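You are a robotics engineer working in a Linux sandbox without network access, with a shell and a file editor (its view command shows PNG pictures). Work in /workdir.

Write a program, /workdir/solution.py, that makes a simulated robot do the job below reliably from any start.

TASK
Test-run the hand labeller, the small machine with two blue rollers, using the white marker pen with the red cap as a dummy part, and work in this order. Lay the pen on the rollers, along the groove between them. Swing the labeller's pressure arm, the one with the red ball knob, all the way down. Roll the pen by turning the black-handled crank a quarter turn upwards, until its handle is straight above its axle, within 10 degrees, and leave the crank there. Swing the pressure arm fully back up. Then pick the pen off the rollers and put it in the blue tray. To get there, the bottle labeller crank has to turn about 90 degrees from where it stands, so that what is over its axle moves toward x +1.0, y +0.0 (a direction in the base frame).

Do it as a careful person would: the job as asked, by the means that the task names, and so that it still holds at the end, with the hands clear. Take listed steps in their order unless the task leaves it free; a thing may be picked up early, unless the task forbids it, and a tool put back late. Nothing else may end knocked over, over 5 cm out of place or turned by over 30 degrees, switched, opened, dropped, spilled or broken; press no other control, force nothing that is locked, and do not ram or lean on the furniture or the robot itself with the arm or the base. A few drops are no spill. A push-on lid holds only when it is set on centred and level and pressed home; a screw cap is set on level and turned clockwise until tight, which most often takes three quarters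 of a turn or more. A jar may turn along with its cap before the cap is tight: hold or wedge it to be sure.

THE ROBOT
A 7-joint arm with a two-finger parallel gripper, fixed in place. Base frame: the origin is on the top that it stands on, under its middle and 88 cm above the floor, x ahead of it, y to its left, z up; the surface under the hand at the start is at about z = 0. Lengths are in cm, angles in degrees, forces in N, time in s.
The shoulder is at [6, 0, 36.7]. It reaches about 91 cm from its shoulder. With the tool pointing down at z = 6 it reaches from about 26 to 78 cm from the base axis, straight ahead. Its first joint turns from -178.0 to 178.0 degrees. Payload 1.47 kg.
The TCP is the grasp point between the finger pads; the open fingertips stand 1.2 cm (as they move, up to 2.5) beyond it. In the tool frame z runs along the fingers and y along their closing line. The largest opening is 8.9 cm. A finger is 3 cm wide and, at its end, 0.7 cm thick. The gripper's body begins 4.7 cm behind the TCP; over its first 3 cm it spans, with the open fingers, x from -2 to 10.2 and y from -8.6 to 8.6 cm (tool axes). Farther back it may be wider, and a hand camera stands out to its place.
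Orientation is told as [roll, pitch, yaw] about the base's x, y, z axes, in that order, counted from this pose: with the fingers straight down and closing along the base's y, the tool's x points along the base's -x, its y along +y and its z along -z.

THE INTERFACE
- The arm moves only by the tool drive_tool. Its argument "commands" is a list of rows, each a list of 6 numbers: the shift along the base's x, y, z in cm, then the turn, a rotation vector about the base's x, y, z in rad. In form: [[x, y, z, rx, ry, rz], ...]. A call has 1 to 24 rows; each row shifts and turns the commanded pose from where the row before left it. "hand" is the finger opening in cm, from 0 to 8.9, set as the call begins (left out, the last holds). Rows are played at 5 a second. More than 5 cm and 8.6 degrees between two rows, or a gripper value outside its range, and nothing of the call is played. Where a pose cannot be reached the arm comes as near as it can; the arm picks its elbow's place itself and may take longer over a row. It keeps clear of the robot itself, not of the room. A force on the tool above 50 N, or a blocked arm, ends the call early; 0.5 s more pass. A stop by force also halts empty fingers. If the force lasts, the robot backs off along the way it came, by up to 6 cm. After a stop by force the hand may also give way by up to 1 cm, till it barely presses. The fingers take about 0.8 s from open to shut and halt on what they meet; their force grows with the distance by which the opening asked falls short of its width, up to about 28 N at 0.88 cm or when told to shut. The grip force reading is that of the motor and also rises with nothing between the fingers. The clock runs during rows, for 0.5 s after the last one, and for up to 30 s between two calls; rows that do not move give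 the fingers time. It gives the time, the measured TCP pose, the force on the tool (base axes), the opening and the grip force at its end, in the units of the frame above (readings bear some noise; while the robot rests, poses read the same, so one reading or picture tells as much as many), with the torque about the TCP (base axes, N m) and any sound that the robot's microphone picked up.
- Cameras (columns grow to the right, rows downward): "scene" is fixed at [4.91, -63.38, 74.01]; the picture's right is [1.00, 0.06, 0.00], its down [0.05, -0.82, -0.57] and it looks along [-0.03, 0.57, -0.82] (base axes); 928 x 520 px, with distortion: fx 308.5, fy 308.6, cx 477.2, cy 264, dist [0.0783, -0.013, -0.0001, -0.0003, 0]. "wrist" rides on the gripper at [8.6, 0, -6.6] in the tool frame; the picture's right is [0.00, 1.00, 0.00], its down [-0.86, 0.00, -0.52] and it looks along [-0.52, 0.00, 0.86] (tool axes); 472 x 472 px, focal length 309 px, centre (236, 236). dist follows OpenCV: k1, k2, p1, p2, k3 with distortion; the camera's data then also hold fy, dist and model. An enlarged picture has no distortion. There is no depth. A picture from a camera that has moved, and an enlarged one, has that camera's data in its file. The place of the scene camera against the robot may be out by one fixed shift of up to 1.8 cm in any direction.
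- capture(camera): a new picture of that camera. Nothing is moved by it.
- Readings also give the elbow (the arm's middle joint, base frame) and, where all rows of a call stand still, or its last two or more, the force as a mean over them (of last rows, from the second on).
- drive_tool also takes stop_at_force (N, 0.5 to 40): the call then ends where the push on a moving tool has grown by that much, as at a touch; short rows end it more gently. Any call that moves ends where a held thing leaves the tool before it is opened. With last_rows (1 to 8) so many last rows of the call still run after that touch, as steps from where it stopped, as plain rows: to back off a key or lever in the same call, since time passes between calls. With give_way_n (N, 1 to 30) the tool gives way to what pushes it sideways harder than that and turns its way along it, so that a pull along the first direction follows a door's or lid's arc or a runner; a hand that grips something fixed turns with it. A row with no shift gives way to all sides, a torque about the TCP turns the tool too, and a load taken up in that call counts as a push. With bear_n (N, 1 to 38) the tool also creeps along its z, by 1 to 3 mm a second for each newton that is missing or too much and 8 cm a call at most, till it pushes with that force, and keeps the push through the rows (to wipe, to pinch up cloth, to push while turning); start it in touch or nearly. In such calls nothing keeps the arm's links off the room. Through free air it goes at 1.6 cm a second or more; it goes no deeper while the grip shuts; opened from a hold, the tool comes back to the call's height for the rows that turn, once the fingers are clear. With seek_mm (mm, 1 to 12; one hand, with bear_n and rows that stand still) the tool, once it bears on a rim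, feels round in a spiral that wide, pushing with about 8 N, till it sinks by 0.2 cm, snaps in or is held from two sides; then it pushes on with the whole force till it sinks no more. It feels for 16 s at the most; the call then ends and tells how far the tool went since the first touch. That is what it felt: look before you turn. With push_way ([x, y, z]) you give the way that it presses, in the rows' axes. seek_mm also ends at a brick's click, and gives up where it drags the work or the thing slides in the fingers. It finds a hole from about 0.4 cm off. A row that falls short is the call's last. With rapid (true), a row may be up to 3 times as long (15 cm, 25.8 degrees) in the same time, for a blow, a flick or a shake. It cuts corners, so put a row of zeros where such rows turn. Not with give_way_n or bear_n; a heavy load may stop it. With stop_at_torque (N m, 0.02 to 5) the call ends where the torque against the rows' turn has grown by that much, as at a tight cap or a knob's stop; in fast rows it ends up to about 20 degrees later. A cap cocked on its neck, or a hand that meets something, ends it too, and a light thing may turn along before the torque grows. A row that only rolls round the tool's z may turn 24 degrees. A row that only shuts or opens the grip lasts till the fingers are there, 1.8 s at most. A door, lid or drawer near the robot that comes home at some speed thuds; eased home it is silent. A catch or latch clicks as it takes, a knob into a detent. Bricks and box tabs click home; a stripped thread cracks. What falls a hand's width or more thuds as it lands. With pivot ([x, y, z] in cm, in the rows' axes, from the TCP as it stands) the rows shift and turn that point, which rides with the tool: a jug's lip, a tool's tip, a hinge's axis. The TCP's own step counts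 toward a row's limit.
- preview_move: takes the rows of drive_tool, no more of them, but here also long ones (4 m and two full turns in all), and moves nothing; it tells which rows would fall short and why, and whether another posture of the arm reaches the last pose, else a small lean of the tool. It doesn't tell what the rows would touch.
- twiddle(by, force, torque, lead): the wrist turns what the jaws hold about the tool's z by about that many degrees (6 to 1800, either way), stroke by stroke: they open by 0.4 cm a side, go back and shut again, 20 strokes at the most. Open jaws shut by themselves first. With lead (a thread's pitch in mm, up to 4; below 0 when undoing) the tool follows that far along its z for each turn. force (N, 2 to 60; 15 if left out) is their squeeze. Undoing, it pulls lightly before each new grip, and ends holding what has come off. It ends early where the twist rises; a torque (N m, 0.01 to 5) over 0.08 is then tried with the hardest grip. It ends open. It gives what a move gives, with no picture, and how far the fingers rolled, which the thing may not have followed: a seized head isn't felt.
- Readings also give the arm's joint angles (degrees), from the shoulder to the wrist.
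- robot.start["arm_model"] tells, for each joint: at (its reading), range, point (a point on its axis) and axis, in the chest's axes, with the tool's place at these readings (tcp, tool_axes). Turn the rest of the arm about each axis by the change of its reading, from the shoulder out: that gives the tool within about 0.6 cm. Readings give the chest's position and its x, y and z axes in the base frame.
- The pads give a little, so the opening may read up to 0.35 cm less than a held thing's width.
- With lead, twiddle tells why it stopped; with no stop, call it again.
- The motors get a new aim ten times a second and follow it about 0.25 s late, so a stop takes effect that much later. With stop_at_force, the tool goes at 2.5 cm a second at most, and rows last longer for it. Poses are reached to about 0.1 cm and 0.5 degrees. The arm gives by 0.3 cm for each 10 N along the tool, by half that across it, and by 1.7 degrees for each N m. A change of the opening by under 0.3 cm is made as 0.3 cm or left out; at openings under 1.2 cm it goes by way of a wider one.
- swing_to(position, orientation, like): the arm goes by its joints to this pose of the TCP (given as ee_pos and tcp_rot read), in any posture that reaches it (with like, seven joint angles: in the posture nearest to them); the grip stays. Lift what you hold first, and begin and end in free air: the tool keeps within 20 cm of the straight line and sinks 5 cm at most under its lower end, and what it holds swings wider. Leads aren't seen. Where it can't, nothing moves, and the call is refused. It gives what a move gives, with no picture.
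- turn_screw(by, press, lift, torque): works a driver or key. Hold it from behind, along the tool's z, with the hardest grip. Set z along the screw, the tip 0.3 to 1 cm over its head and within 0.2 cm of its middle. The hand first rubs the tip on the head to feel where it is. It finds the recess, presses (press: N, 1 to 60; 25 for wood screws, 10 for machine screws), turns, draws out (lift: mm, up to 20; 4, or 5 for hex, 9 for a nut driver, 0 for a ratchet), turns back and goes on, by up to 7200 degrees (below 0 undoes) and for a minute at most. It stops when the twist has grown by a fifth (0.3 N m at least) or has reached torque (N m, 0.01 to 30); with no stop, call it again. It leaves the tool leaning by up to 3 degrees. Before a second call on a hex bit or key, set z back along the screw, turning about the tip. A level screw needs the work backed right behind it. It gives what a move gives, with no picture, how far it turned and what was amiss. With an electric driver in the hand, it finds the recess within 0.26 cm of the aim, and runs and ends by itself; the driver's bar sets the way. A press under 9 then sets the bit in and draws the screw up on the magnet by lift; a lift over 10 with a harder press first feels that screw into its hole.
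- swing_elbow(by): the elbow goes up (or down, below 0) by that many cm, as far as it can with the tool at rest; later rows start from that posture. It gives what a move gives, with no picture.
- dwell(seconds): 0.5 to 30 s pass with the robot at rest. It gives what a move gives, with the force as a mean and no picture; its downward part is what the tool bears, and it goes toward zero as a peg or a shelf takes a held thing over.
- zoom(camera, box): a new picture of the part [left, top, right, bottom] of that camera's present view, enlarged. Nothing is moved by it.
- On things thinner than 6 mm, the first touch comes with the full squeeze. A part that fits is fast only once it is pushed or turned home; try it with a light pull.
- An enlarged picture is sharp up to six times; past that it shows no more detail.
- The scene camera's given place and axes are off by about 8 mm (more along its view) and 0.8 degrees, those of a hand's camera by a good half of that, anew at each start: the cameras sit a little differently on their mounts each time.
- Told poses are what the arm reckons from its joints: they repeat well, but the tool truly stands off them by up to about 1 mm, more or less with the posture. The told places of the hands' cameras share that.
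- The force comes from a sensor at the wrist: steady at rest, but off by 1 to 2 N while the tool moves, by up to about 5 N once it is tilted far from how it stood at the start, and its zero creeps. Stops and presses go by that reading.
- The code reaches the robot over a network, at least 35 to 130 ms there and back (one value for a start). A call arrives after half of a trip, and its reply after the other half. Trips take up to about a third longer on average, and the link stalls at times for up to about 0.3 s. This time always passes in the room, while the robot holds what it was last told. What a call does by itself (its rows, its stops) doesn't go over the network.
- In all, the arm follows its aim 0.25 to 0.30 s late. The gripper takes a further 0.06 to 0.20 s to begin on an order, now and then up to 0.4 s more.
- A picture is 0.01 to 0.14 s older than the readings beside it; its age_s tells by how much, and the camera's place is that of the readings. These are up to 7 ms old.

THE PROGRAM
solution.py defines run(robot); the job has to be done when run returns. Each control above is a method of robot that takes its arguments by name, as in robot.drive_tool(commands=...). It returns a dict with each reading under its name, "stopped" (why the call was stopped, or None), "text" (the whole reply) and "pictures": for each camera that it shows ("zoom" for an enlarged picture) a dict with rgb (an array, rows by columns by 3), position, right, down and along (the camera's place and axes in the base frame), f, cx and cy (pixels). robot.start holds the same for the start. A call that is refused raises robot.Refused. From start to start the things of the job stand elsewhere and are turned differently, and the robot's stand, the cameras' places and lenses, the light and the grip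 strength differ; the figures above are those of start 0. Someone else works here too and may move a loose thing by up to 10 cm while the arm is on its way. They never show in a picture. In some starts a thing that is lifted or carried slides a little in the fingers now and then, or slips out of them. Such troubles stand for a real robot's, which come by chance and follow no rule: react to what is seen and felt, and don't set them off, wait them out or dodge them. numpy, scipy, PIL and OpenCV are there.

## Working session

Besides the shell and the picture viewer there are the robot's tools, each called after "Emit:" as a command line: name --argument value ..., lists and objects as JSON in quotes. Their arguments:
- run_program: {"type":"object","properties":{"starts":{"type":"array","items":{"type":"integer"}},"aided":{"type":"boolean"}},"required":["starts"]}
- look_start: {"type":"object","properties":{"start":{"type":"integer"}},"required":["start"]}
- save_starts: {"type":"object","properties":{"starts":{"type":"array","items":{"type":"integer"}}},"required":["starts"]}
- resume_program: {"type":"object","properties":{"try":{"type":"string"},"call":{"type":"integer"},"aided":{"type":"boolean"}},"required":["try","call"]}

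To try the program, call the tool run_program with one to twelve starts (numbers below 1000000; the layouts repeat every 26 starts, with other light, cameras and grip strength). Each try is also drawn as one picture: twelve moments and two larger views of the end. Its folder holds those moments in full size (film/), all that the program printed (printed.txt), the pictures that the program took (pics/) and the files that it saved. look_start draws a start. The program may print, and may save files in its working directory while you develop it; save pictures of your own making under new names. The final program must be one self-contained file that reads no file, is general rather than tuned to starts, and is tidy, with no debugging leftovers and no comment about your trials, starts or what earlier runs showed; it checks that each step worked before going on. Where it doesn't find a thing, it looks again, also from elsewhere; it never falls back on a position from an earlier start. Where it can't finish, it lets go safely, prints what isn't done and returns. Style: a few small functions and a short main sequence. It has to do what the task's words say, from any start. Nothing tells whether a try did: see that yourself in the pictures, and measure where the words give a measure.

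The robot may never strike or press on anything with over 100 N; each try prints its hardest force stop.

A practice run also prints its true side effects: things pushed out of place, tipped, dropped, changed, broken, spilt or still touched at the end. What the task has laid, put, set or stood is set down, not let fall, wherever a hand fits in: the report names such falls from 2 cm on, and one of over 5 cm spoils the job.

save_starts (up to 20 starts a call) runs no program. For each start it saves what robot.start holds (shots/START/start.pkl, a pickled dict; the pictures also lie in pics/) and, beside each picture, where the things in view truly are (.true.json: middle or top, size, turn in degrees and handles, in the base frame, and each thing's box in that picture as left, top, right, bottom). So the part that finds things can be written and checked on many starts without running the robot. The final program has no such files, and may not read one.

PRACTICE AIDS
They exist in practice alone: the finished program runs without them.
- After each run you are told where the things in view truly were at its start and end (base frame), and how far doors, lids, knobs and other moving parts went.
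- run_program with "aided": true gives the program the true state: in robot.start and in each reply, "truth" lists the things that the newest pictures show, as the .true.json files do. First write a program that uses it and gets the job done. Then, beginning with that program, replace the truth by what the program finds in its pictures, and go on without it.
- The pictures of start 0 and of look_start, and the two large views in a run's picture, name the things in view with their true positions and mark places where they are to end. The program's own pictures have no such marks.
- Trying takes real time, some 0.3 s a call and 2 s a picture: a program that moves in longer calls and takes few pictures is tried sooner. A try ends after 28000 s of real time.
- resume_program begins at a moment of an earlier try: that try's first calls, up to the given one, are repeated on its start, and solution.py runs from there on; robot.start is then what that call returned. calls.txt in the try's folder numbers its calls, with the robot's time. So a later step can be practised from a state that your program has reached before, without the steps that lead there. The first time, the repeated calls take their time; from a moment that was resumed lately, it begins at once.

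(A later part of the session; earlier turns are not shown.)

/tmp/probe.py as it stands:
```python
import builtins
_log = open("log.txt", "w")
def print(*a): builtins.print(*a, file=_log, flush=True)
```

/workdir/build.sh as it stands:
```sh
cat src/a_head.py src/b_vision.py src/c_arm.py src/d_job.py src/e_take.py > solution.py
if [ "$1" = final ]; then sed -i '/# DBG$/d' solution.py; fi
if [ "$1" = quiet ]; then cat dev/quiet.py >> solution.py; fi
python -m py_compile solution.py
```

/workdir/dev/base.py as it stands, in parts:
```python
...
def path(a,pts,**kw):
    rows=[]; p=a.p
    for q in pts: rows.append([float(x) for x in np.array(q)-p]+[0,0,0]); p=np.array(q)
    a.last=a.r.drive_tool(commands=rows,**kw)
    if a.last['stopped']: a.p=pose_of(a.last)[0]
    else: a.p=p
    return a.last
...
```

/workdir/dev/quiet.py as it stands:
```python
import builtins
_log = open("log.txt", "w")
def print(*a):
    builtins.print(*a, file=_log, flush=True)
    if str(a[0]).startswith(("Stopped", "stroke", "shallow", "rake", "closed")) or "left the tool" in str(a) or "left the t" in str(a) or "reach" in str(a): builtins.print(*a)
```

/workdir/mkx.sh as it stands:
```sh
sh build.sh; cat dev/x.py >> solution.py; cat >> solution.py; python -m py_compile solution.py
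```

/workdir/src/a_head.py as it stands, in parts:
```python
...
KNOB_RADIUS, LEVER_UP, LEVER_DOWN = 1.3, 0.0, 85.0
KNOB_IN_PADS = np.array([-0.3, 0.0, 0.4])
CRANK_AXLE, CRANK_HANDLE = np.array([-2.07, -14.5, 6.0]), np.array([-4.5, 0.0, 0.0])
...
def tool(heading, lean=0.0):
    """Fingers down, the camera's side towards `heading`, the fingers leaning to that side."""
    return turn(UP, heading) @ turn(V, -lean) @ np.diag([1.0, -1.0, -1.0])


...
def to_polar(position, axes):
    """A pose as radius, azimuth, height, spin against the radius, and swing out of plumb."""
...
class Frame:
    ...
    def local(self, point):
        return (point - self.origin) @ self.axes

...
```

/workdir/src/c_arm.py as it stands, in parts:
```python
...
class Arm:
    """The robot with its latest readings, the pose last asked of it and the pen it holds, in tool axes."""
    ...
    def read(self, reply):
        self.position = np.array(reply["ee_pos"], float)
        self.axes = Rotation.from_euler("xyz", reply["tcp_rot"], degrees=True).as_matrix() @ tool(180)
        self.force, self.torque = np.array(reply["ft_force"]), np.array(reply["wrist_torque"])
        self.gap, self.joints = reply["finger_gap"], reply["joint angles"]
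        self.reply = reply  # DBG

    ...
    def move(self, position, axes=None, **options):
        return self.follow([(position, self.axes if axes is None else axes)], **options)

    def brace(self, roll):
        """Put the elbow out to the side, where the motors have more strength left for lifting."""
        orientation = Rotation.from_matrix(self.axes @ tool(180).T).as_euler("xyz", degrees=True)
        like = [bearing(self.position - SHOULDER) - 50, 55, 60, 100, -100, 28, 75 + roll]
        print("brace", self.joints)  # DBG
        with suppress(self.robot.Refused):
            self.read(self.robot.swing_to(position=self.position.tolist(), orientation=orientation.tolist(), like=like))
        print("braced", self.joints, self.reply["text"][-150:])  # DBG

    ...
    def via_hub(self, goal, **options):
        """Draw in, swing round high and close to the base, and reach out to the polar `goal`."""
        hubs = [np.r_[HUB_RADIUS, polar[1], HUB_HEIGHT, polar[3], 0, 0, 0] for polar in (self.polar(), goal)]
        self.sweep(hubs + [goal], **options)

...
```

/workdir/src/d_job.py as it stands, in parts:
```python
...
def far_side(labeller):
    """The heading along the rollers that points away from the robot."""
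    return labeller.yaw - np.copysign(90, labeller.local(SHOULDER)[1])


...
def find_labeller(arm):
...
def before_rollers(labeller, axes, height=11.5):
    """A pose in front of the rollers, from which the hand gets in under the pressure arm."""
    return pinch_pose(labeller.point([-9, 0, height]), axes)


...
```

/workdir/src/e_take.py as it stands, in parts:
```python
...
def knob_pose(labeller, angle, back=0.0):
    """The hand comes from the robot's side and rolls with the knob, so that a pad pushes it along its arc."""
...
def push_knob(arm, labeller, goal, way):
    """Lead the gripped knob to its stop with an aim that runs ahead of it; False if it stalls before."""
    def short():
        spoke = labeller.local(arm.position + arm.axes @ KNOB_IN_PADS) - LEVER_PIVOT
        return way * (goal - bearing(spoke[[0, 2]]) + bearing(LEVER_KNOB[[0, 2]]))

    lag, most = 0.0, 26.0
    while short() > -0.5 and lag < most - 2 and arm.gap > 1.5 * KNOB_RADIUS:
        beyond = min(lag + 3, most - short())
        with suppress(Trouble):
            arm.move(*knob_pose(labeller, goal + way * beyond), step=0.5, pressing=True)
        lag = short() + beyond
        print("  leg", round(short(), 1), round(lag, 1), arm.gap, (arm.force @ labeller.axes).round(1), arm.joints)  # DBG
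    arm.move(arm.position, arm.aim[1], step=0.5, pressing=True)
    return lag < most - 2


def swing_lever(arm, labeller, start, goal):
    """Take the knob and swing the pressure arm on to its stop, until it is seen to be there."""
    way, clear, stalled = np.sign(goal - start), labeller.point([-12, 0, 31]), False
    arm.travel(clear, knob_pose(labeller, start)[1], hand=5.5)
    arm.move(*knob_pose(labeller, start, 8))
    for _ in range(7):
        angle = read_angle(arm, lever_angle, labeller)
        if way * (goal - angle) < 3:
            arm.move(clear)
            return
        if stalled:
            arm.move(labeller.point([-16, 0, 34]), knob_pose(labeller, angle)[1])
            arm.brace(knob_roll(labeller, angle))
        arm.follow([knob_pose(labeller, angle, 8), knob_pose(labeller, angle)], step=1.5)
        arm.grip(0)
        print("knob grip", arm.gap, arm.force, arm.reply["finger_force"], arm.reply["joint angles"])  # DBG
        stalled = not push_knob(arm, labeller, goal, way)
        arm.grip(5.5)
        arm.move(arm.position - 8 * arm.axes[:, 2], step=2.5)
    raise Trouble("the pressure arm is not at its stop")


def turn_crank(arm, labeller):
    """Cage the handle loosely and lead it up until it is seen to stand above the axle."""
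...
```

```bash
cd /workdir && for f in runs/070_*/log.txt; do echo $f; grep -v "^fit\|scores\|^view\|^crank" $f | cut -c1-150; done
```

```text
runs/070_start3/log.txt
lever -0.5 0.65
knob grip 2.56 [-2.3 -1.   0.4] 25.2 [-41.6, 39.0, 10.9, 88.7, -34.5, 21.8, 38.7]
  leg 64.8 5.8 2.73 [ 24.  -10.4  -6. ] [-41.0, 31.2, 6.1, 101.1, -32.1, 13.4, 53.0]
  leg 47.4 8.6 2.52 [20.7 -3.2  4.9] [-40.7, 26.3, 3.1, 109.9, -26.4, 8.6, 65.3]
  leg 36.1 14.7 2.56 [19.4  3.7 17.9] [-38.3, 24.2, -1.3, 116.8, -22.4, 1.0, 76.0]
  leg 26.2 16.1 2.56 [10.5 10.  27.2] [-36.2, 24.0, -4.6, 120.5, -19.2, -2.9, 82.3]
  leg 15.3 15.1 2.56 [ 5.7 10.  27.7] [-34.6, 25.3, -6.9, 122.6, -15.3, -5.7, 87.3]
  leg 2.8 13.5 2.52 [ 2.   6.8 27.4] [-34.2, 27.8, -7.8, 123.6, -12.7, -8.6, 89.7]
  leg -2.3 14.1 2.52 [ 3.1  5.4 29.1] [-34.2, 29.3, -8.2, 123.6, -12.5, -10.2, 89.5]
lever 85.5 0.69
lever 85.5 0.65
knob grip 2.56 [-2.6  1.   0.1] 25.4 [-34.9, 27.4, -7.6, 122.6, -15.3, -4.5, 88.4]
   stop: stopped in row 12: the arm was blocked (hand  [ 54.11 -39.73  19.77] [-3.1  1.5 -1.8]
  leg 77.9 18.5 2.56 [-3.1  1.5 -1.8] [-39.0, 25.7, -2.7, 118.7, -25.6, 5.0, 76.2]
   stop: stopped in row 12: the arm was blocked (hand  [ 54.21 -39.63  19.84] [-2.3  1.4 -0.8]
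  leg 77.5 25.6 2.56 [-2.3  1.4 -0.8] [-39.9, 25.6, -1.3, 117.8, -26.1, 7.4, 70.6]
lever 77.0 0.69
brace [-49.3, -6.5, 0.7, 137.2, 9.2, 14.3, 49.3]
braced [-153.9, 22.8, 104.7, 133.9, -47.1, 22.3, 90.6] 90.6]
elbow: [-0.92, -8.99, 64.19]
chest position: [-0.01, 0.0, 36.69]
chest axes: [[1.0, 0.0, 0.0], [0.0, 1.0, 0.0], [0.0, 0.0, 1.0]]
stops so far: 2
knob grip 2.56 [0.8 0.1 0.5] 24.9 [-79.8, 34.1, 38.9, 113.1, -81.5, 15.9, 128.8]
  leg 62.5 11.4 2.52 [-31.1  13.8  -6.5] [-81.1, 35.2, 45.7, 109.8, -72.3, 24.6, 99.0]
  leg 45.4 8.9 2.52 [-29.1   8.9  -1.3] [-78.6, 37.8, 47.2, 104.3, -70.7, 28.5, 84.9]
  leg 26.8 7.4 2.52 [-27.1   4.9   2.4] [-75.1, 43.0, 49.3, 96.6, -71.9, 33.6, 69.5]
  leg 6.5 5.7 2.56 [-25.5   2.3   5.8] [-68.7, 48.6, 48.3, 87.4, -72.3, 37.2, 56.1]
  leg -2.9 5.8 2.73 [-24.4   0.6   7.1] [-65.4, 51.5, 47.1, 82.7, -72.3, 38.2, 55.4]
lever 1.0 0.59
elbow [-129.6, 20.2, 82.7] [-122.3, 7.9, 74.8]
end [-89.8, 31.6, 58.7, 109.5, -56.1, 53.8, 86.7]
runs/070_start68/log.txt
elbow [58.0, 54.1, -57.6] [25.2, 37.5, -12.4]
lever -0.5 0.78
knob grip 2.55 [-0.6 -0.1 -1. ] 22.2 [-15.8, 62.5, 20.2, 57.2, -28.6, 18.5, 10.4]
  leg 64.9 5.8 2.73 [21.9  9.1 -4.3] [-15.3, 53.1, 17.0, 72.4, -36.3, 11.5, 6.1]
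  leg 46.6 7.6 2.84 [19.2  2.3  4.1] [-14.6, 47.7, 15.4, 81.5, -47.5, 7.9, 2.3]
  leg 34.5 13.9 2.55 [17.1 -7.  16.7] [-8.9, 44.6, 7.0, 86.6, -57.5, 2.9, 1.5]
  leg 24.3 15.8 2.55 [  8.5 -15.3  24.2] [-4.3, 44.0, 1.1, 88.3, -64.4, 0.1, 1.2]
  leg 12.2 13.9 2.55 [  4.5 -13.1  23.7] [-0.7, 45.4, -3.0, 88.3, -69.7, -2.2, 0.4]
  leg -0.5 13.2 2.55 [  3.  -10.4  23.3] [6.8, 48.5, -13.2, 86.6, -74.8, -7.6, 8.4]
lever 84.5 0.88
elbow [70.4, 42.5, -62.5] [61.8, 34.4, -52.8]
lever 84.5 0.86
knob grip 2.55 [-3.3  0.  -0.7] 22.2 [4.2, 46.7, -7.0, 92.1, -47.8, -5.3, -16.2]
   stop: stopped in row 12: the arm was blocked (hand  [80.35  4.25 19.26] [-2.9 -0.1 -1.6]
  leg 80.5 21.3 2.55 [-2.  -2.1 -1.6] [-4.1, 45.5, 4.7, 92.1, -37.3, 1.5, -11.9]
   stop: stopped in row 12: the arm was blocked (hand  [80.41  4.13 19.41] [-1.6  0.5 -2.6]
  leg 79.6 25.1 2.55 [-1.5 -0.8 -2.6] [-4.9, 45.3, 6.0, 92.0, -35.3, 2.5, -11.0]
lever 78.0 0.83
brace [7.3, 17.2, 2.8, 110.6, -47.2, 10.9, -8.6]
braced [-44.4, 35.0, 66.7, 106.6, -85.1, 34.2, 9.0] 
elbow: [22.6, -9.51, 59.5]
chest position: [0.01, -0.0, 36.71]
chest axes: [[1.0, -0.0001, 0.0], [0.0001, 1.0, 0.0], [0.0, 0.0, 1.0]]
stops so far: 2
knob grip 2.55 [-4.   0.  -0.8] 22.2 [-35.3, 59.3, 50.1, 86.5, -100.2, 26.3, 5.9]
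  leg 63.3 10.5 2.52 [-23.6 -13.8 -11.5] [-37.5, 61.0, 54.6, 83.3, -91.2, 28.9, 14.3]
  leg 46.3 9.0 2.52 [-24.  -10.4  -6.8] [-36.9, 63.3, 56.1, 77.3, -85.9, 29.9, 19.2]
  leg 28.4 8.0 2.52 [-23.8  -8.2  -2.4] [-34.8, 66.8, 56.8, 68.8, -81.1, 31.1, 25.2]
  leg 9.2 6.9 2.52 [-23.5  -6.5   2.9] [-31.5, 73.4, 59.9, 56.6, -77.8, 33.7, 27.8]
  leg -2.7 7.2 2.81 [-20.6   0.2   6.5] [-26.9, 78.3, 61.0, 45.5, -74.7, 35.1, 20.2]
lever 2.5 0.82
elbow [-42.4, 41.1, 62.0] [-19.3, 27.3, 29.2]
end [-16.4, 44.6, 28.5, 77.4, -8.7, 46.9, -37.0]
```

```bash
cd /workdir && python - <<'E'
from dev.sub import sub
s = open('src/e_take.py').read()
a, b = s.index('    lag, most = 0.0, 26.0'), s.index('def swing_lever')
open('src/e_take.py', 'w').write(s[:a] + '''    beyond, lag = -short(), 0.0
    while lag < LEVER_LEAD - 2 and arm.gap > 1.5 * KNOB_RADIUS:
        before = short()
        beyond += min(max(before, 0) + 2.5, LEVER_LEAD - lag)
        with suppress(Trouble):
            arm.move(*knob_pose(labeller, goal + way * beyond), step=0.5, pressing=True)
        lag = short() + beyond
        print("  leg", round(short(), 1), round(lag, 1), arm.gap, (arm.force @ labeller.axes).round(1), arm.joints)  # DBG
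        if before < 2 and (before - short() < 1.5 or short() < -7 or np.linalg.norm(arm.force) > 38):
            break
    arm.move(arm.position, arm.aim[1], step=0.5, pressing=True)
    return short() < 15


''' + s[b:])
sub('src/a_head.py', ("KNOB_IN_PADS = np.array([-0.3, 0.0, 0.4])", "KNOB_IN_PADS, LEVER_LEAD = np.array([-0.3, 0.0, 0.4]), 26.0"))
sub('src/c_arm.py', (', self.reply["text"][-150:])  # DBG', ')  # DBG'))
E
sh build.sh final; cat > /tmp/c.py <<E
import sys; sys.path.insert(0, '.')
from dev.load import *
def pts(q):
    P, A, C, t, R = fk(q); z = R[:, 2]
    top = t - 24.7 * z
    return {'fore': np.linspace(P[3], P[5], 15), 'j6': np.linspace(P[5], top, 5), 'hand': np.linspace(top, t - 6 * z, 10)}
H = np.linspace([59, -17.4, 21.1], [46.6, -17.4, 38.9], 20)
def clear(q): return {k: round(float(np.linalg.norm(p[:, None] - H, axis=2).min()), 1) for k, p in pts(q).items()}
L = STANDS['A']
for name, a, q in [('top', 0, [-29.1, 38.2, -4.1, 90.1, -17.1, 18.6, 28.1]), ('top', 0, [-41.6, 39.0, 10.9, 88.7, -34.5, 21.8, 38.7]), ('mid', 51, [-25.3, 26.0, -12.7, 114.5, -0.9, 5.4, 49.8]), ('25', 20, [-41.0, 31.2, 6.1, 101.1, -32.1, 13.4, 53.0]), ('25b', 20, [-28, 31.2, -8, 101.1, -10, 13.4, 43.0])]:
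    print(name, clear(q))
    for back in (4, 8):
        q2, c = ik(*knob_pose(L, a, back), q[2], np.array(q)); print('   back', back, clear(q2), round(c, 3))
for q0, q1, L in [([-49.3, -6.5, 0.7, 137.2, 9.2, 14.3, 49.3], [-153.9, 22.8, 104.7, 133.9, -47.1, 22.3, 90.6], STANDS['A']), ([7.3, 17.2, 2.8, 110.6, -47.2, 10.9, -8.6], [-44.4, 35.0, 66.7, 106.6, -85.1, 34.2, 9.0], STANDS['16'])]:
    print([L.local(fk(q)[3]).round().tolist() for q in np.linspace(q0, q1, 7)])
E
python /tmp/c.py
```

```text
top {'fore': 9.5, 'j6': 12.6, 'hand': 18.2}
   back 4 {'fore': 10.6, 'j6': 11.6, 'hand': 17.4} 0.0
   back 8 {'fore': 12.0, 'j6': 12.1, 'hand': 17.5} 0.0
top {'fore': 11.2, 'j6': 13.9, 'hand': 18.2}
   back 4 {'fore': 11.9, 'j6': 12.8, 'hand': 17.4} 0.0
   back 8 {'fore': 12.9, 'j6': 13.0, 'hand': 17.5} 0.0
mid {'fore': 10.2, 'j6': 10.4, 'hand': 13.8}
   back 4 {'fore': 11.1, 'j6': 11.1, 'hand': 13.6} 0.0
   back 8 {'fore': 13.0, 'j6': 13.0, 'hand': 13.6} 0.0
25 {'fore': 11.7, 'j6': 12.5, 'hand': 15.5}
   back 4 {'fore': 12.2, 'j6': 12.2, 'hand': 15.9} 0.0
   back 8 {'fore': 13.0, 'j6': 13.0, 'hand': 15.9} 0.0
25b {'fore': 10.3, 'j6': 11.4, 'hand': 16.5}
   back 4 {'fore': 10.9, 'j6': 11.0, 'hand': 15.9} 0.0
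   back 8 {'fore': 12.3, 'j6': 12.3, 'hand': 15.9} 0.0
[[-16.0, -0.0, 34.0], [-16.0, 0.0, 29.0], [-16.0, 1.0, 26.0], [-16.0, 2.0, 24.0], [-16.0, 2.0, 24.0], [-15.0, 1.0, 28.0], [-16.0, -0.0, 34.0]]
[[-16.0, 0.0, 34.0], [-17.0, 0.0, 31.0], [-18.0, 0.0, 29.0], [-18.0, 0.0, 28.0], [-18.0, 0.0, 28.0], [-17.0, 0.0, 30.0], [-16.0, 0.0, 34.0]]
```

```bash
cd /workdir && (cat <<E
def run(robot):
    a0 = Arm(robot); L0 = find_labeller(a0)
    swing_lever(a0, L0, 0, 85)
    turn_crank(a0, L0)
    swing_lever(a0, L0, 85, 0)
    a0.via_hub(to_polar(*before_rollers(L0, tool(far_side(L0), 20), 22)))
    print('end', a0.joints)
E
cat /tmp/probe.py) | sh mkx.sh
```

```text
(no output)
```

Emit:
run_program --starts '[68,46,102,123,71]'

```text
start 68: the program ran to its end; ended at 147 s after 74 calls; force stops 0; side effects: none; picture: runs/071_start68/film.png
truly, at the start (base frame, cm): marker pen middle [63.4, 15.4, 0.9], turned 27.0 degrees; bottle labeller rollers top [82.7, 2.1, 6.7], turned -135.0 degrees; bottle labeller pressure arm middle [87.8, -3.0, 20.6], turned to -0.0 degrees (shut 0.0, open 85.0); bottle labeller crank middle [77.9, 1.6, 6.0], turned to 90.0 degrees (shut 0.0, open 360.0); catch tray middle [28.4, 12.9, 2.5], turned 166.0 degrees; thickness gauge plunger middle [40.5, -39.1, 24.4], slid to 4.99 (shut 0.0, open 5.0); syrup filler lever middle [60.1, -35.9, 26.6], turned to -0.0 degrees (shut 0.0, open 60.0); thickness gauge data key middle [39.1, -37.6, 15.3], slid to -0.0 (shut 0.0, open 0.3); sample tablet middle [33.4, -23.5, 0.8], turned -135.0 degrees; sample tablet middle [31.8, -21.9, 0.8], turned -135.0 degrees; sample tablet middle [30.3, -20.4, 0.8], turned -135.0 degrees; sample dish middle [31.8, -21.9, 0.7],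 turned -135.0 degrees; syrup filler stroke dial middle [73.2, -26.5, 9.0], turned to 90.0 degrees (shut 0.0, open 180.0)
truly, at the end (base frame, cm): marker pen middle [63.4, 15.4, 0.9], turned 27.0 degrees; bottle labeller rollers top [82.7, 2.1, 6.7], turned -135.0 degrees; bottle labeller pressure arm middle [87.7, -2.8, 20.6], turned to 2.0 degrees (shut 0.0, open 85.0); bottle labeller crank middle [78.6, 0.9, 6.9], turned to 181.3 degrees (shut 0.0, open 360.0); catch tray middle [28.4, 12.9, 2.5], turned 166.0 degrees; bottle labeller idle roller middle [84.2, 0.7, 6.0], turned to 0.0 degrees (shut 0.0, open 360.0); vial crimper lever middle [95.7, 21.1, 30.0], turned to -0.0 degrees (shut 0.0, open 70.0); bottle cap middle [69.3, 29.7, 9.3], turned -106.0 degrees; desiccant canister middle [78.2, 27.3, 1.0], turned -29.0 degrees; pill bottle middle [69.3, 29.7, 4.9], turned -106.0 degrees; label roll middle [93.0, -8.1, 5.0], turned 99.0 degrees; vial crimper ram middle [101.5, 24.4, 16.6], slid to -0.0 (shut 0.0, open 4.5); desiccant canister middle [81.4, 30.5, 1.0], turned 153.0 degrees; pill bottle middle [57.3, 29.0, 4.9], turned -85.0 degrees; desiccant canister middle [84.4, 33.7, 1.0], turned -152.0 degrees; bottle cap middle [70.0, 41.7, 9.3], turned 110.0 degrees
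truly, parts that move: bottle labeller pressure arm turns from 0 (shut) to 85 (open) degrees: -0 at the start, -0 to 85 on the way, 2 at the end; bottle labeller crank turns from 0 (shut) to 360 (open) degrees: 90 at the start, 90 to 181.3 on the way, 181.3 at the end; thickness gauge plunger slides from 0 (shut) to 50 (open) mm: 49.9 at the start, 49.9 to 49.9 on the way, 49.9 at the end; syrup filler lever turns from 0 (shut) to 60 (open) degrees: -0 at the start, -0 to -0 on the way, -0 at the end; thickness gauge data key slides from 0 (shut) to 3 (open) mm: -0 at the start, -0 to -0 on the way, -0 at the end; syrup filler stroke dial turns from 0 (shut) to 180 (open) degrees: 90 at the start, 90 to 90 on the way, 90 at the end; bottle labeller idle roller turns from 0 (shut) to 360 (open) degrees: 0 at the start, 0 to 0 on the way, 0 at the end; vial crimper lever turns from 0 (shut) to 70 (open) degrees: -0 at the start, -0 to -0 on the way, -0 at the end

start 46: the program ran to its end; ended at 136 s after 77 calls; force stops 0; side effects: none; picture: runs/071_start46/film.png
truly, at the start (base frame, cm): marker pen middle [33.5, -43.2, 0.9], turned -26.0 degrees; bottle labeller rollers top [57.0, -40.0, 6.7], turned -90.0 degrees; bottle labeller pressure arm middle [64.2, -40.0, 20.6], turned to -0.0 degrees (shut 0.0, open 85.0); bottle labeller crank middle [54.0, -43.8, 6.0], turned to 90.0 degrees (shut 0.0, open 360.0); catch tray middle [-1.2, -75.0, 2.5], turned -23.0 degrees; bottle cap middle [28.0, -30.0, 9.3], turned -61.0 degrees; bottle cap middle [20.0, -21.0, 9.3], turned 155.0 degrees; pill bottle middle [20.0, -39.0, 4.9], turned -40.0 degrees; pill bottle middle [28.0, -30.0, 4.9], turned -61.0 degrees; pill bottle middle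 [20.0, -21.0, 4.9], turned 155.0 degrees; desiccant canister middle [36.0, -25.4, 1.0], turned 16.0 degrees; desiccant canister middle [36.1, -20.9, 1.0], turned -162.0 degrees
truly, at the end (base frame, cm): marker pen middle [33.5, -43.2, 0.9], turned -26.0 degrees; bottle labeller rollers top [57.0, -40.0, 6.7], turned -90.0 degrees; bottle labeller pressure arm middle [64.2, -40.0, 20.6], turned to -0.0 degrees (shut 0.0, open 85.0); bottle labeller crank middle [54.9, -43.8, 6.9], turned to 180.7 degrees (shut 0.0, open 360.0); catch tray middle [-1.2, -75.0, 2.5], turned -23.0 degrees; bottle labeller idle roller middle [59.1, -40.0, 6.0], turned to 0.0 degrees (shut 0.0, open 360.0); vial crimper lever middle [52.8, -17.4, 30.0], turned to -0.0 degrees (shut 0.0, open 70.0); bottle cap middle [28.0, -30.0, 9.3], turned -61.0 degrees; desiccant canister middle [36.0, -25.4, 1.0], turned 16.0 degrees; pill bottle middle [28.0, -30.0, 4.9], turned -61.0 degrees; label roll middle [71.5, -40.0, 5.0], turned 144.0 degrees; vial crimper ram middle [54.5, -11.0, 16.6], slid to -0.0 (shut 0.0, open 4.5); desiccant canister middle [36.1, -20.9, 1.0], turned -162.0 degrees; pill bottle middle [20.0, -39.0, 4.9], turned -40.0 degrees; desiccant canister middle [35.8, -16.5, 1.0], turned -107.0 degrees; bottle cap middle [20.0, -21.0, 9.3], turned 155.0 degrees
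truly, parts that move: bottle labeller pressure arm turns from 0 (shut) to 85 (open) degrees: -0 at the start, -0 to 85 on the way, -0 at the end; bottle labeller crank turns from 0 (shut) to 360 (open) degrees: 90 at the start, 90 to 180.7 on the way, 180.7 at the end; bottle labeller idle roller turns from 0 (shut) to 360 (open) degrees: 0 at the start, 0 to 0 on the way, 0 at the end; vial crimper ram slides from 0 (shut) to 45 (open) mm: -0 at the start, -0 to -0 on the way, -0 at the end; syrup filler stroke dial turns from 0 (shut) to 180 (open) degrees: 90 at the start, 90 to 90 on the way, 90 at the end; syrup filler lever turns from 0 (shut) to 60 (open) degrees: -0 at the start, -0 to -0 on the way, -0 at the end; vial crimper lever turns from 0 (shut) to 70 (open) degrees: -0 at the start, -0 to -0 on the way, -0 at the end

start 102: the program crashed; ended at 50 s after 28 calls; force stops 0; side effects: none; picture: runs/071_start102/film.png
truly, at the start (base frame, cm): marker pen middle [40.1, 56.5, 0.9], turned -172.0 degrees; bottle labeller rollers top [57.0, 60.0, 6.7], turned -90.0 degrees; bottle labeller pressure arm middle [64.2, 60.0, 20.6], turned to -0.0 degrees (shut 0.0, open 85.0); bottle labeller crank middle [54.0, 56.2, 6.0], turned to 90.0 degrees (shut 0.0, open 360.0); catch tray middle [4.7, 34.7, 2.5], turned 48.0 degrees
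truly, at the end (base frame, cm): marker pen middle [40.1, 56.5, 0.9], turned -172.0 degrees; bottle labeller rollers top [57.0, 60.0, 6.7], turned -90.0 degrees; bottle labeller pressure arm middle [57.0, 60.0, 14.0], turned to 85.0 degrees (shut 0.0, open 85.0); bottle labeller crank middle [54.0, 56.2, 6.0], turned to 90.0 degrees (shut 0.0, open 360.0); catch tray middle [4.7, 34.7, 2.5], turned 48.0 degrees; bottle labeller idle roller middle [59.1, 60.0, 6.0], turned to 0.0 degrees (shut 0.0, open 360.0); bottle cap middle [28.0, 70.0, 9.3], turned -61.0 degrees; vial crimper lever middle [52.8, 82.6, 30.0], turned to -0.0 degrees (shut 0.0, open 70.0); pill bottle middle [28.0, 70.0, 4.9], turned -61.0 degrees; desiccant canister middle [36.0, 74.6, 1.0], turned 16.0 degrees; desiccant canister middle [36.1, 79.1, 1.0], turned -162.0 degrees; label roll middle [71.5, 60.0, 5.0], turned 144.0 degrees; vial crimper ram middle [54.5, 89.0, 16.6], slid to -0.0 (shut 0.0, open 4.5); desiccant canister middle [35.8, 83.5, 1.0], turned -107.0 degrees; syrup filler stroke dial middle [70.5, 33.1, 9.0], turned to 90.0 degrees (shut 0.0, open 180.0)
truly, parts that move: bottle labeller pressure arm turns from 0 (shut) to 85 (open) degrees: -0 at the start, -0 to 85 on the way, 85 at the end; bottle labeller crank turns from 0 (shut) to 360 (open) degrees: 90 at the start, 90 to 90 on the way, 90 at the end; bottle labeller idle roller turns from 0 (shut) to 360 (open) degrees: 0 at the start, 0 to 0 on the way, 0 at the end; syrup filler stroke dial turns from 0 (shut) to 180 (open) degrees: 90 at the start, 90 to 90 on the way, 90 at the end; syrup filler lever turns from 0 (shut) to 60 (open) degrees: -0 at the start, -0 to -0 on the way, -0 at the end; vial crimper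 lever turns from 0 (shut) to 70 (open) degrees: -0 at the start, -0 to -0 on the way, -0 at the end; vial crimper ram slides from 0 (shut) to 45 (open) mm: -0 at the start, -0 to -0 on the way, -0 at the end
Traceback (most recent call last):
  File "solution.py", line 1121, in run
    turn_crank(a0, L0)
    ~~~~~~~~~~^^^^^^^^
  File "solution.py", line 963, in turn_crank
    arm.travel(labeller.point([-15, -8, 24]), axes, hand=4.5)
    ~~~~~~~~~~^^^^^^^^^^^^^^^^^^^^^^^^^^^^^^^^^^^^^^^^^^^^^^^
  File "solution.py", line 504, in travel
    self.sweep([to_polar(position, axes)], **options)
    ~~~~~~~~~~^^^^^^^^^^^^^^^^^^^^^^^^^^^^^^^^^^^^^^^
  File "solution.py", line 501, in sweep
    self.follow(poses, **options)
    ~~~~~~~~~~~^^^^^^^^^^^^^^^^^^
  File "solution.py", line 465, in follow
    raise Trouble(reply["stopped"] or "a pose is out of reach")
<run_path>.Trouble: a pose is out of reach

start 123: the program ran to its end; ended at 127 s after 66 calls; force stops 0; side effects: none; picture: runs/071_start123/film.png
truly, at the start (base frame, cm): marker pen middle [55.8, -4.1, 0.9], turned 111.0 degrees; bottle labeller rollers top [68.6, 12.0, 6.7], turned -45.0 degrees; bottle labeller pressure arm middle [73.7, 17.1, 20.6], turned to -0.0 degrees (shut 0.0, open 85.0); bottle labeller crank middle [69.1, 7.3, 6.0], turned to 90.0 degrees (shut 0.0, open 360.0); catch tray middle [45.5, -48.4, 2.5], turned -104.0 degrees; vial crimper lever middle [49.6, 25.0, 30.0], turned to -0.0 degrees (shut 0.0, open 70.0); vial crimper ram middle [46.3, 30.8, 16.6], slid to -0.0 (shut 0.0, open 4.5); bottle cap middle [41.0, -1.4, 9.3], turned -16.0 degrees; bottle cap middle [29.0, -0.7, 9.3], turned -160.0 degrees; desiccant canister middle [37.0, 13.7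, 1.0], turned -62.0 degrees; desiccant canister middle [40.3, 10.8, 1.0], turned -117.0 degrees; pill bottle middle [41.0, -1.4, 4.9], turned -16.0 degrees; pill bottle middle [29.0, -0.7, 4.9], turned -160.0 degrees; uncrimped vial middle [22.7, 15.9, 3.2], turned -114.0 degrees; desiccant canister middle [43.5, 7.5, 1.0], turned 61.0 degrees; uncrimped vial middle [17.9, 11.4, 3.2], turned -121.0 degrees
truly, at the end (base frame, cm): marker pen middle [55.8, -4.1, 0.9], turned 111.0 degrees; bottle labeller rollers top [68.6, 12.0, 6.7], turned -45.0 degrees; bottle labeller pressure arm middle [73.7, 17.1, 20.6], turned to 0.0 degrees (shut 0.0, open 85.0); bottle labeller crank middle [69.8, 7.9, 6.9], turned to 180.6 degrees (shut 0.0, open 360.0); catch tray middle [45.5, -48.4, 2.5], turned -104.0 degrees; bottle labeller idle roller middle [70.1, 13.5, 6.0], turned to 0.0 degrees (shut 0.0, open 360.0); vial crimper lever middle [49.6, 25.0, 30.0], turned to -0.0 degrees (shut 0.0, open 70.0); bottle cap middle [41.0, -1.4, 9.3], turned -16.0 degrees; pill bottle middle [41.0, -1.4, 4.9], turned -16.0 degrees; vial crimper ram middle [46.3, 30.8, 16.6], slid to -0.0 (shut 0.0, open 4.5); label roll middle [78.8, 22.3, 5.0], turned -171.0 degrees; desiccant canister middle [40.3, 10.8, 1.0], turned -117.0 degrees; pill bottle middle [41.7, -13.4, 4.9], turned 5.0 degrees; desiccant canister middle [37.0, 13.7, 1.0], turned -62.0 degrees; bottle cap middle [29.0, -0.7, 9.3], turned -160.0 degrees; syrup filler stroke dial middle [97.2, 2.6, 9.0], turned to 90.0 degrees (shut 0.0, open 180.0)
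truly, parts that move: bottle labeller pressure arm turns from 0 (shut) to 85 (open) degrees: -0 at the start, -0 to 85 on the way, 0 at the end; bottle labeller crank turns from 0 (shut) to 360 (open) degrees: 90 at the start, 90 to 180.6 on the way, 180.6 at the end; vial crimper lever turns from 0 (shut) to 70 (open) degrees: -0 at the start, -0 to -0 on the way, -0 at the end; vial crimper ram slides from 0 (shut) to 45 (open) mm: -0 at the start, -0 to -0 on the way, -0 at the end; bottle labeller idle roller turns from 0 (shut) to 360 (open) degrees: 0 at the start, 0 to 0 on the way, 0 at the end; syrup filler stroke dial turns from 0 (shut) to 180 (open) degrees: 90 at the start, 90 to 90 on the way, 90 at the end; syrup filler lever turns from 0 (shut) to 60 (open) degrees: -0 at the start, -0 to -0 on the way, -0 at the end

start 71: the program ran to its end; ended at 94 s after 52 calls; force stops 0; side effects: none; picture: runs/071_start71/film.png
truly, at the start (base frame, cm): marker pen middle [55.8, -4.1, 0.9], turned 111.0 degrees; bottle labeller rollers top [68.6, 12.0, 6.7], turned -45.0 degrees; bottle labeller pressure arm middle [73.7, 17.1, 20.6], turned to -0.0 degrees (shut 0.0, open 85.0); bottle labeller crank middle [69.1, 7.3, 6.0], turned to 90.0 degrees (shut 0.0, open 360.0); catch tray middle [45.5, -48.4, 2.5], turned -104.0 degrees; vial crimper lever middle [49.6, 25.0, 30.0], turned to -0.0 degrees (shut 0.0, open 70.0); bottle cap middle [41.0, -1.4, 9.3], turned -16.0 degrees; bottle cap middle [29.0, -0.7, 9.3], turned -160.0 degrees; pill bottle middle [41.0, -1.4, 4.9], turned -16.0 degrees; vial crimper ram middle [46.3, 30.8, 16.6], slid to -0.0 (shut 0.0, open 4.5); pill bottle middle [29.0, -0.7, 4.9], turned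 -160.0 degrees; pill bottle middle [41.7, -13.4, 4.9], turned 5.0 degrees
truly, at the end (base frame, cm): marker pen middle [55.8, -4.1, 0.9], turned 111.0 degrees; bottle labeller rollers top [68.6, 12.0, 6.7], turned -45.0 degrees; bottle labeller pressure arm middle [73.7, 17.1, 20.6], turned to 0.0 degrees (shut 0.0, open 85.0); bottle labeller crank middle [69.8, 7.9, 6.9], turned to 179.1 degrees (shut 0.0, open 360.0); catch tray middle [45.5, -48.4, 2.5], turned -104.0 degrees; bottle labeller idle roller middle [70.1, 13.5, 6.0], turned to 0.0 degrees (shut 0.0, open 360.0); vial crimper lever middle [49.6, 25.0, 30.0], turned to -0.0 degrees (shut 0.0, open 70.0); bottle cap middle [41.0, -1.4, 9.3], turned -16.0 degrees; desiccant canister middle [43.5, 7.5, 1.0], turned 61.0 degrees; pill bottle middle [41.0, -1.4, 4.9], turned -16.0 degrees; vial crimper ram middle [46.3, 30.8, 16.6], slid to -0.0 (shut 0.0, open 4.5); label roll middle [78.8, 22.3, 5.0], turned -171.0 degrees; desiccant canister middle [40.3, 10.8, 1.0], turned -117.0 degrees; pill bottle middle [41.7, -13.4, 4.9], turned 5.0 degrees; desiccant canister middle [37.0, 13.7, 1.0], turned -62.0 degrees; bottle cap middle [29.0, -0.7, 9.3], turned -160.0 degrees
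truly, parts that move: bottle labeller pressure arm turns from 0 (shut) to 85 (open) degrees: -0 at the start, -0 to 85 on the way, 0 at the end; bottle labeller crank turns from 0 (shut) to 360 (open) degrees: 90 at the start, 90 to 179.1 on the way, 179.1 at the end; vial crimper lever turns from 0 (shut) to 70 (open) degrees: -0 at the start, -0 to -0 on the way, -0 at the end; vial crimper ram slides from 0 (shut) to 45 (open) mm: -0 at the start, -0 to -0 on the way, -0 at the end; bottle labeller idle roller turns from 0 (shut) to 360 (open) degrees: 0 at the start, 0 to 0 on the way, 0 at the end; syrup filler stroke dial turns from 0 (shut) to 180 (open) degrees: 90 at the start, 90 to 90 on the way, 90 at the end; syrup filler lever turns from 0 (shut) to 60 (open) degrees: -0 at the start, -0 to -0 on the way, -0 at the end
```

```bash
cd /workdir && for f in runs/071_*/log.txt; do echo $f; grep -v "^fit\|scores\|^view\|^crank\|^knob\|^elbow" $f | sed 's/\] \[.*/]/' | cut -c1-100; done
```

```text
runs/071_start102/log.txt
lever 0.0 0.78
  leg 65.0 5.8 2.6 [21.8 12.  -3.5]
  leg 47.7 8.8 2.77 [21.3  8.4  5.4]
  leg 32.3 10.5 2.55 [15.   3.8 16.1]
  leg 21.3 15.0 2.55 [ 6.9 -6.3 28.5]
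  leg 8.6 13.3 2.55 [-1.9 -8.2 29.1]
  leg -0.3 15.6 2.55 [-2.4 -7.7 34.3]
  leg -0.4 18.0 2.55 [-1.3 -6.8 38.2]
lever 85.5 0.8
   stop: time: 50.2
ee_pos: [43.76, 56.28, 27.89]
tcp_rot: [-2.3, 45.1, -153.7]
ft_force: [0.4, -0.1, -0.4]
wrist_torque: [0.02, 0.0, 0.03]
finger_gap: 4.45
finger_force: 0.0
joint angles: [100.0, 80.0, -99.8, 74.9, -92.1, -57.0, 175.2]
out of reach, approached as far as the arm ca [43.76 56.28 27.89]
runs/071_start123/log.txt
lever -0.5 0.8
  leg 64.2 4.8 2.61 [22.2 -7.3 -4.3]
  leg 46.6 8.4 2.57 [23.7 -5.5  4.7]
  leg 33.6 13.0 2.57 [20.   1.  17.4]
  leg 21.8 14.2 2.57 [10.   5.6 25.9]
  leg 8.4 12.6 2.57 [ 0.3  6.4 28.9]
  leg -1.1 14.0 2.57 [ 1.9  4.7 32.1]
  leg -2.3 15.3 2.51 [ 6.4  2.1 34.7]
lever 85.0 0.64
lever 85.0 0.66
   stop: stopped in row 12: the arm was blocked (hand  [66.37 10.26 19.92]
  leg 77.0 17.4 2.57 [-1.3  0.5 -0.7]
   stop: stopped in row 12: the arm was blocked (hand  [66.44 10.54 20.3 ]
  leg 74.9 24.0 2.57 [-1.7  0.3 -0.5]
   stop: stopped in row 12: the arm was blocked (hand  [66.52 10.63 20.46]
  leg 74.0 25.1 2.57 [-1.9  0.3 -0.9]
lever 73.0 0.74
brace [-15.1, -10.6, 16.6, 141.3, 6.9, 13.9, 54.0]
braced [-111.1, 25.2, 112.3, 137.0, -55.4, 25.6, 99.4]
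  leg 56.0 8.7 2.57 [-30.   10.5  -4.7]
  leg 36.6 6.6 2.51 [-27.7   6.4  -1.1]
  leg 15.5 5.0 2.51 [-25.7   2.9   1.5]
  leg -3.2 4.3 2.51 [-23.7   1.4   5. ]
  leg -4.3 5.7 2.51 [-33.5   3.8   8.2]
lever -0.5 0.79
end [-126.4, -22.4, 134.0, 116.0, -1.2, 36.8, 57.5]
runs/071_start46/log.txt
lever 0.0 0.49
  leg 64.6 6.0 2.81 [23.1 -7.6 -4. ]
  leg 48.6 10.0 2.52 [22.  -1.7  6.3]
  leg 37.8 15.2 2.55 [19.5  5.6 18.9]
  leg 27.5 15.8 2.55 [11.7  9.8 25.7]
  leg 16.1 14.5 2.55 [ 8.8  7.6 25.1]
  leg 3.5 13.4 2.52 [ 6.4  4.7 24.9]
  leg -2.8 13.1 2.52 [ 5.1  3.6 25.7]
  leg -4.0 14.4 2.64 [ 9.5 -0.1 25.1]
lever 86.0 0.48
lever 86.0 0.52
   stop: stopped in row 12: the arm was blocked (hand  [ 54.21 -39.66  19.83]
  leg 77.5 17.7 2.55 [-2.1  0.9 -1.6]
   stop: stopped in row 12: the arm was blocked (hand  [ 54.21 -39.55  19.82]
  leg 77.7 26.2 2.55 [-1.8  1.2 -2.4]
lever 77.0 0.5
brace [-43.8, -6.6, -4.8, 137.2, 7.1, 14.4, 51.0]
braced [-154.6, 22.5, 105.3, 134.2, -47.0, 21.8, 90.7]
  leg 61.3 10.3 2.52 [-28.9  12.3  -7.5]
  leg 43.8 8.6 2.52 [-27.9   8.   -2.6]
  leg 25.1 7.3 2.52 [-25.8   3.6   0.8]
  leg 5.4 6.3 2.55 [-25.2  -0.1   5.7]
  leg -3.3 5.4 2.93 [-16.4  -8.4   1.2]
  leg -6.7 4.5 2.32 [-12.2 -14.8  -4.2]
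   stop: stopped in row 3: the held thing left the too [ 69.13 -41.96  23.22]
  leg -8.7 5.0 1.83 [-0.1 -2.5 -0.3]
lever 4.5 0.38
  leg 2.4 4.9 2.52 [-23.2   3.6   7.2]
  leg -1.8 5.6 2.52 [-24.1   1.6   7.6]
  leg -3.9 6.0 2.52 [-25.6   0.5   8.5]
  leg -7.5 5.0 2.93 [-16.7  -7.9   2.7]
lever -0.5 0.46
end [-162.2, -35.7, 116.7, 112.4, 25.0, 39.3, 34.8]
runs/071_start68/log.txt
lever -0.5 0.78
  leg 65.3 6.4 2.73 [21.7  8.9 -3.8]
  leg 47.6 8.3 2.87 [19.3  2.7  4.1]
  leg 35.8 14.1 2.55 [16.5 -6.9 16.7]
   stop: stopped in row 6: the arm was blocked (hand o [81.66  2.31 22.99]
  leg 26.2 16.4 2.55 [-1.1 -2.7  0.9]
  leg 15.1 14.8 2.55 [  5.1 -13.1  25.1]
  leg 1.9 12.8 2.55 [  1.7 -10.9  23.4]
  leg -1.3 14.0 2.52 [  2.  -10.1  26.3]
  leg -1.8 16.1 2.52 [ 3.9 -8.2 29.2]
lever 84.5 0.85
lever 84.5 0.81
   stop: stopped in row 12: the arm was blocked (hand  [80.28  4.34 19.11]
  leg 81.5 22.0 2.55 [-0.9 -0.8 -2.7]
   stop: stopped in row 12: the arm was blocked (hand  [80.34  4.21 19.25]
  leg 80.6 25.2 2.55 [-1.1 -0.6 -1.9]
lever 79.5 0.8
brace [6.8, 17.2, 3.2, 110.7, -45.8, 10.8, -11.4]
braced [-44.5, 35.1, 66.8, 106.3, -83.6, 34.3, 6.3]
  leg 65.6 11.7 2.52 [-22.6 -12.5 -13. ]
  leg 50.0 10.3 2.55 [-24.1 -11.3  -7.8]
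  leg 33.3 9.3 2.52 [-23.7  -8.   -3.4]
  leg 15.5 8.2 2.52 [-23.4  -6.5   2.1]
  leg -2.2 8.3 2.73 [-21.6  -0.7   7.2]
  leg -5.0 8.0 2.96 [-15.8   7.9   5.3]
  leg -7.7 7.8 2.81 [-10.   15.8   1.6]
lever 1.0 0.79
end [-12.8, 43.3, 23.2, 77.7, -3.3, 46.4, -40.2]
runs/071_start71/log.txt
lever -0.5 0.81
  leg 62.0 2.5 2.56 [ 8.8 -1.9 -0.9]
  leg 40.5 4.5 2.56 [8.8 0.4 4.3]
  leg 20.1 5.5 2.56 [ 7.2 -0.7  6.5]
  leg -0.8 5.2 2.53 [ 3.9 -0.9  8. ]
  leg -1.3 7.1 2.53 [ 3.1  0.7 14.8]
lever 85.0 0.82
lever 85.0 0.82
  leg 63.0 3.9 2.56 [-9.8  4.4 -5.4]
  leg 40.1 3.1 2.53 [-9.3  1.1 -4.3]
  leg 16.4 2.3 2.53 [-9.  -0.4 -3. ]
  leg -2.4 2.4 2.53 [-9.6 -0.1  0.3]
  leg -3.2 4.1 2.53 [-21.6   4.1   4.2]
lever -0.5 0.81
end [-114.5, -29.2, 120.6, 115.5, 13.7, 37.8, 46.9]
```

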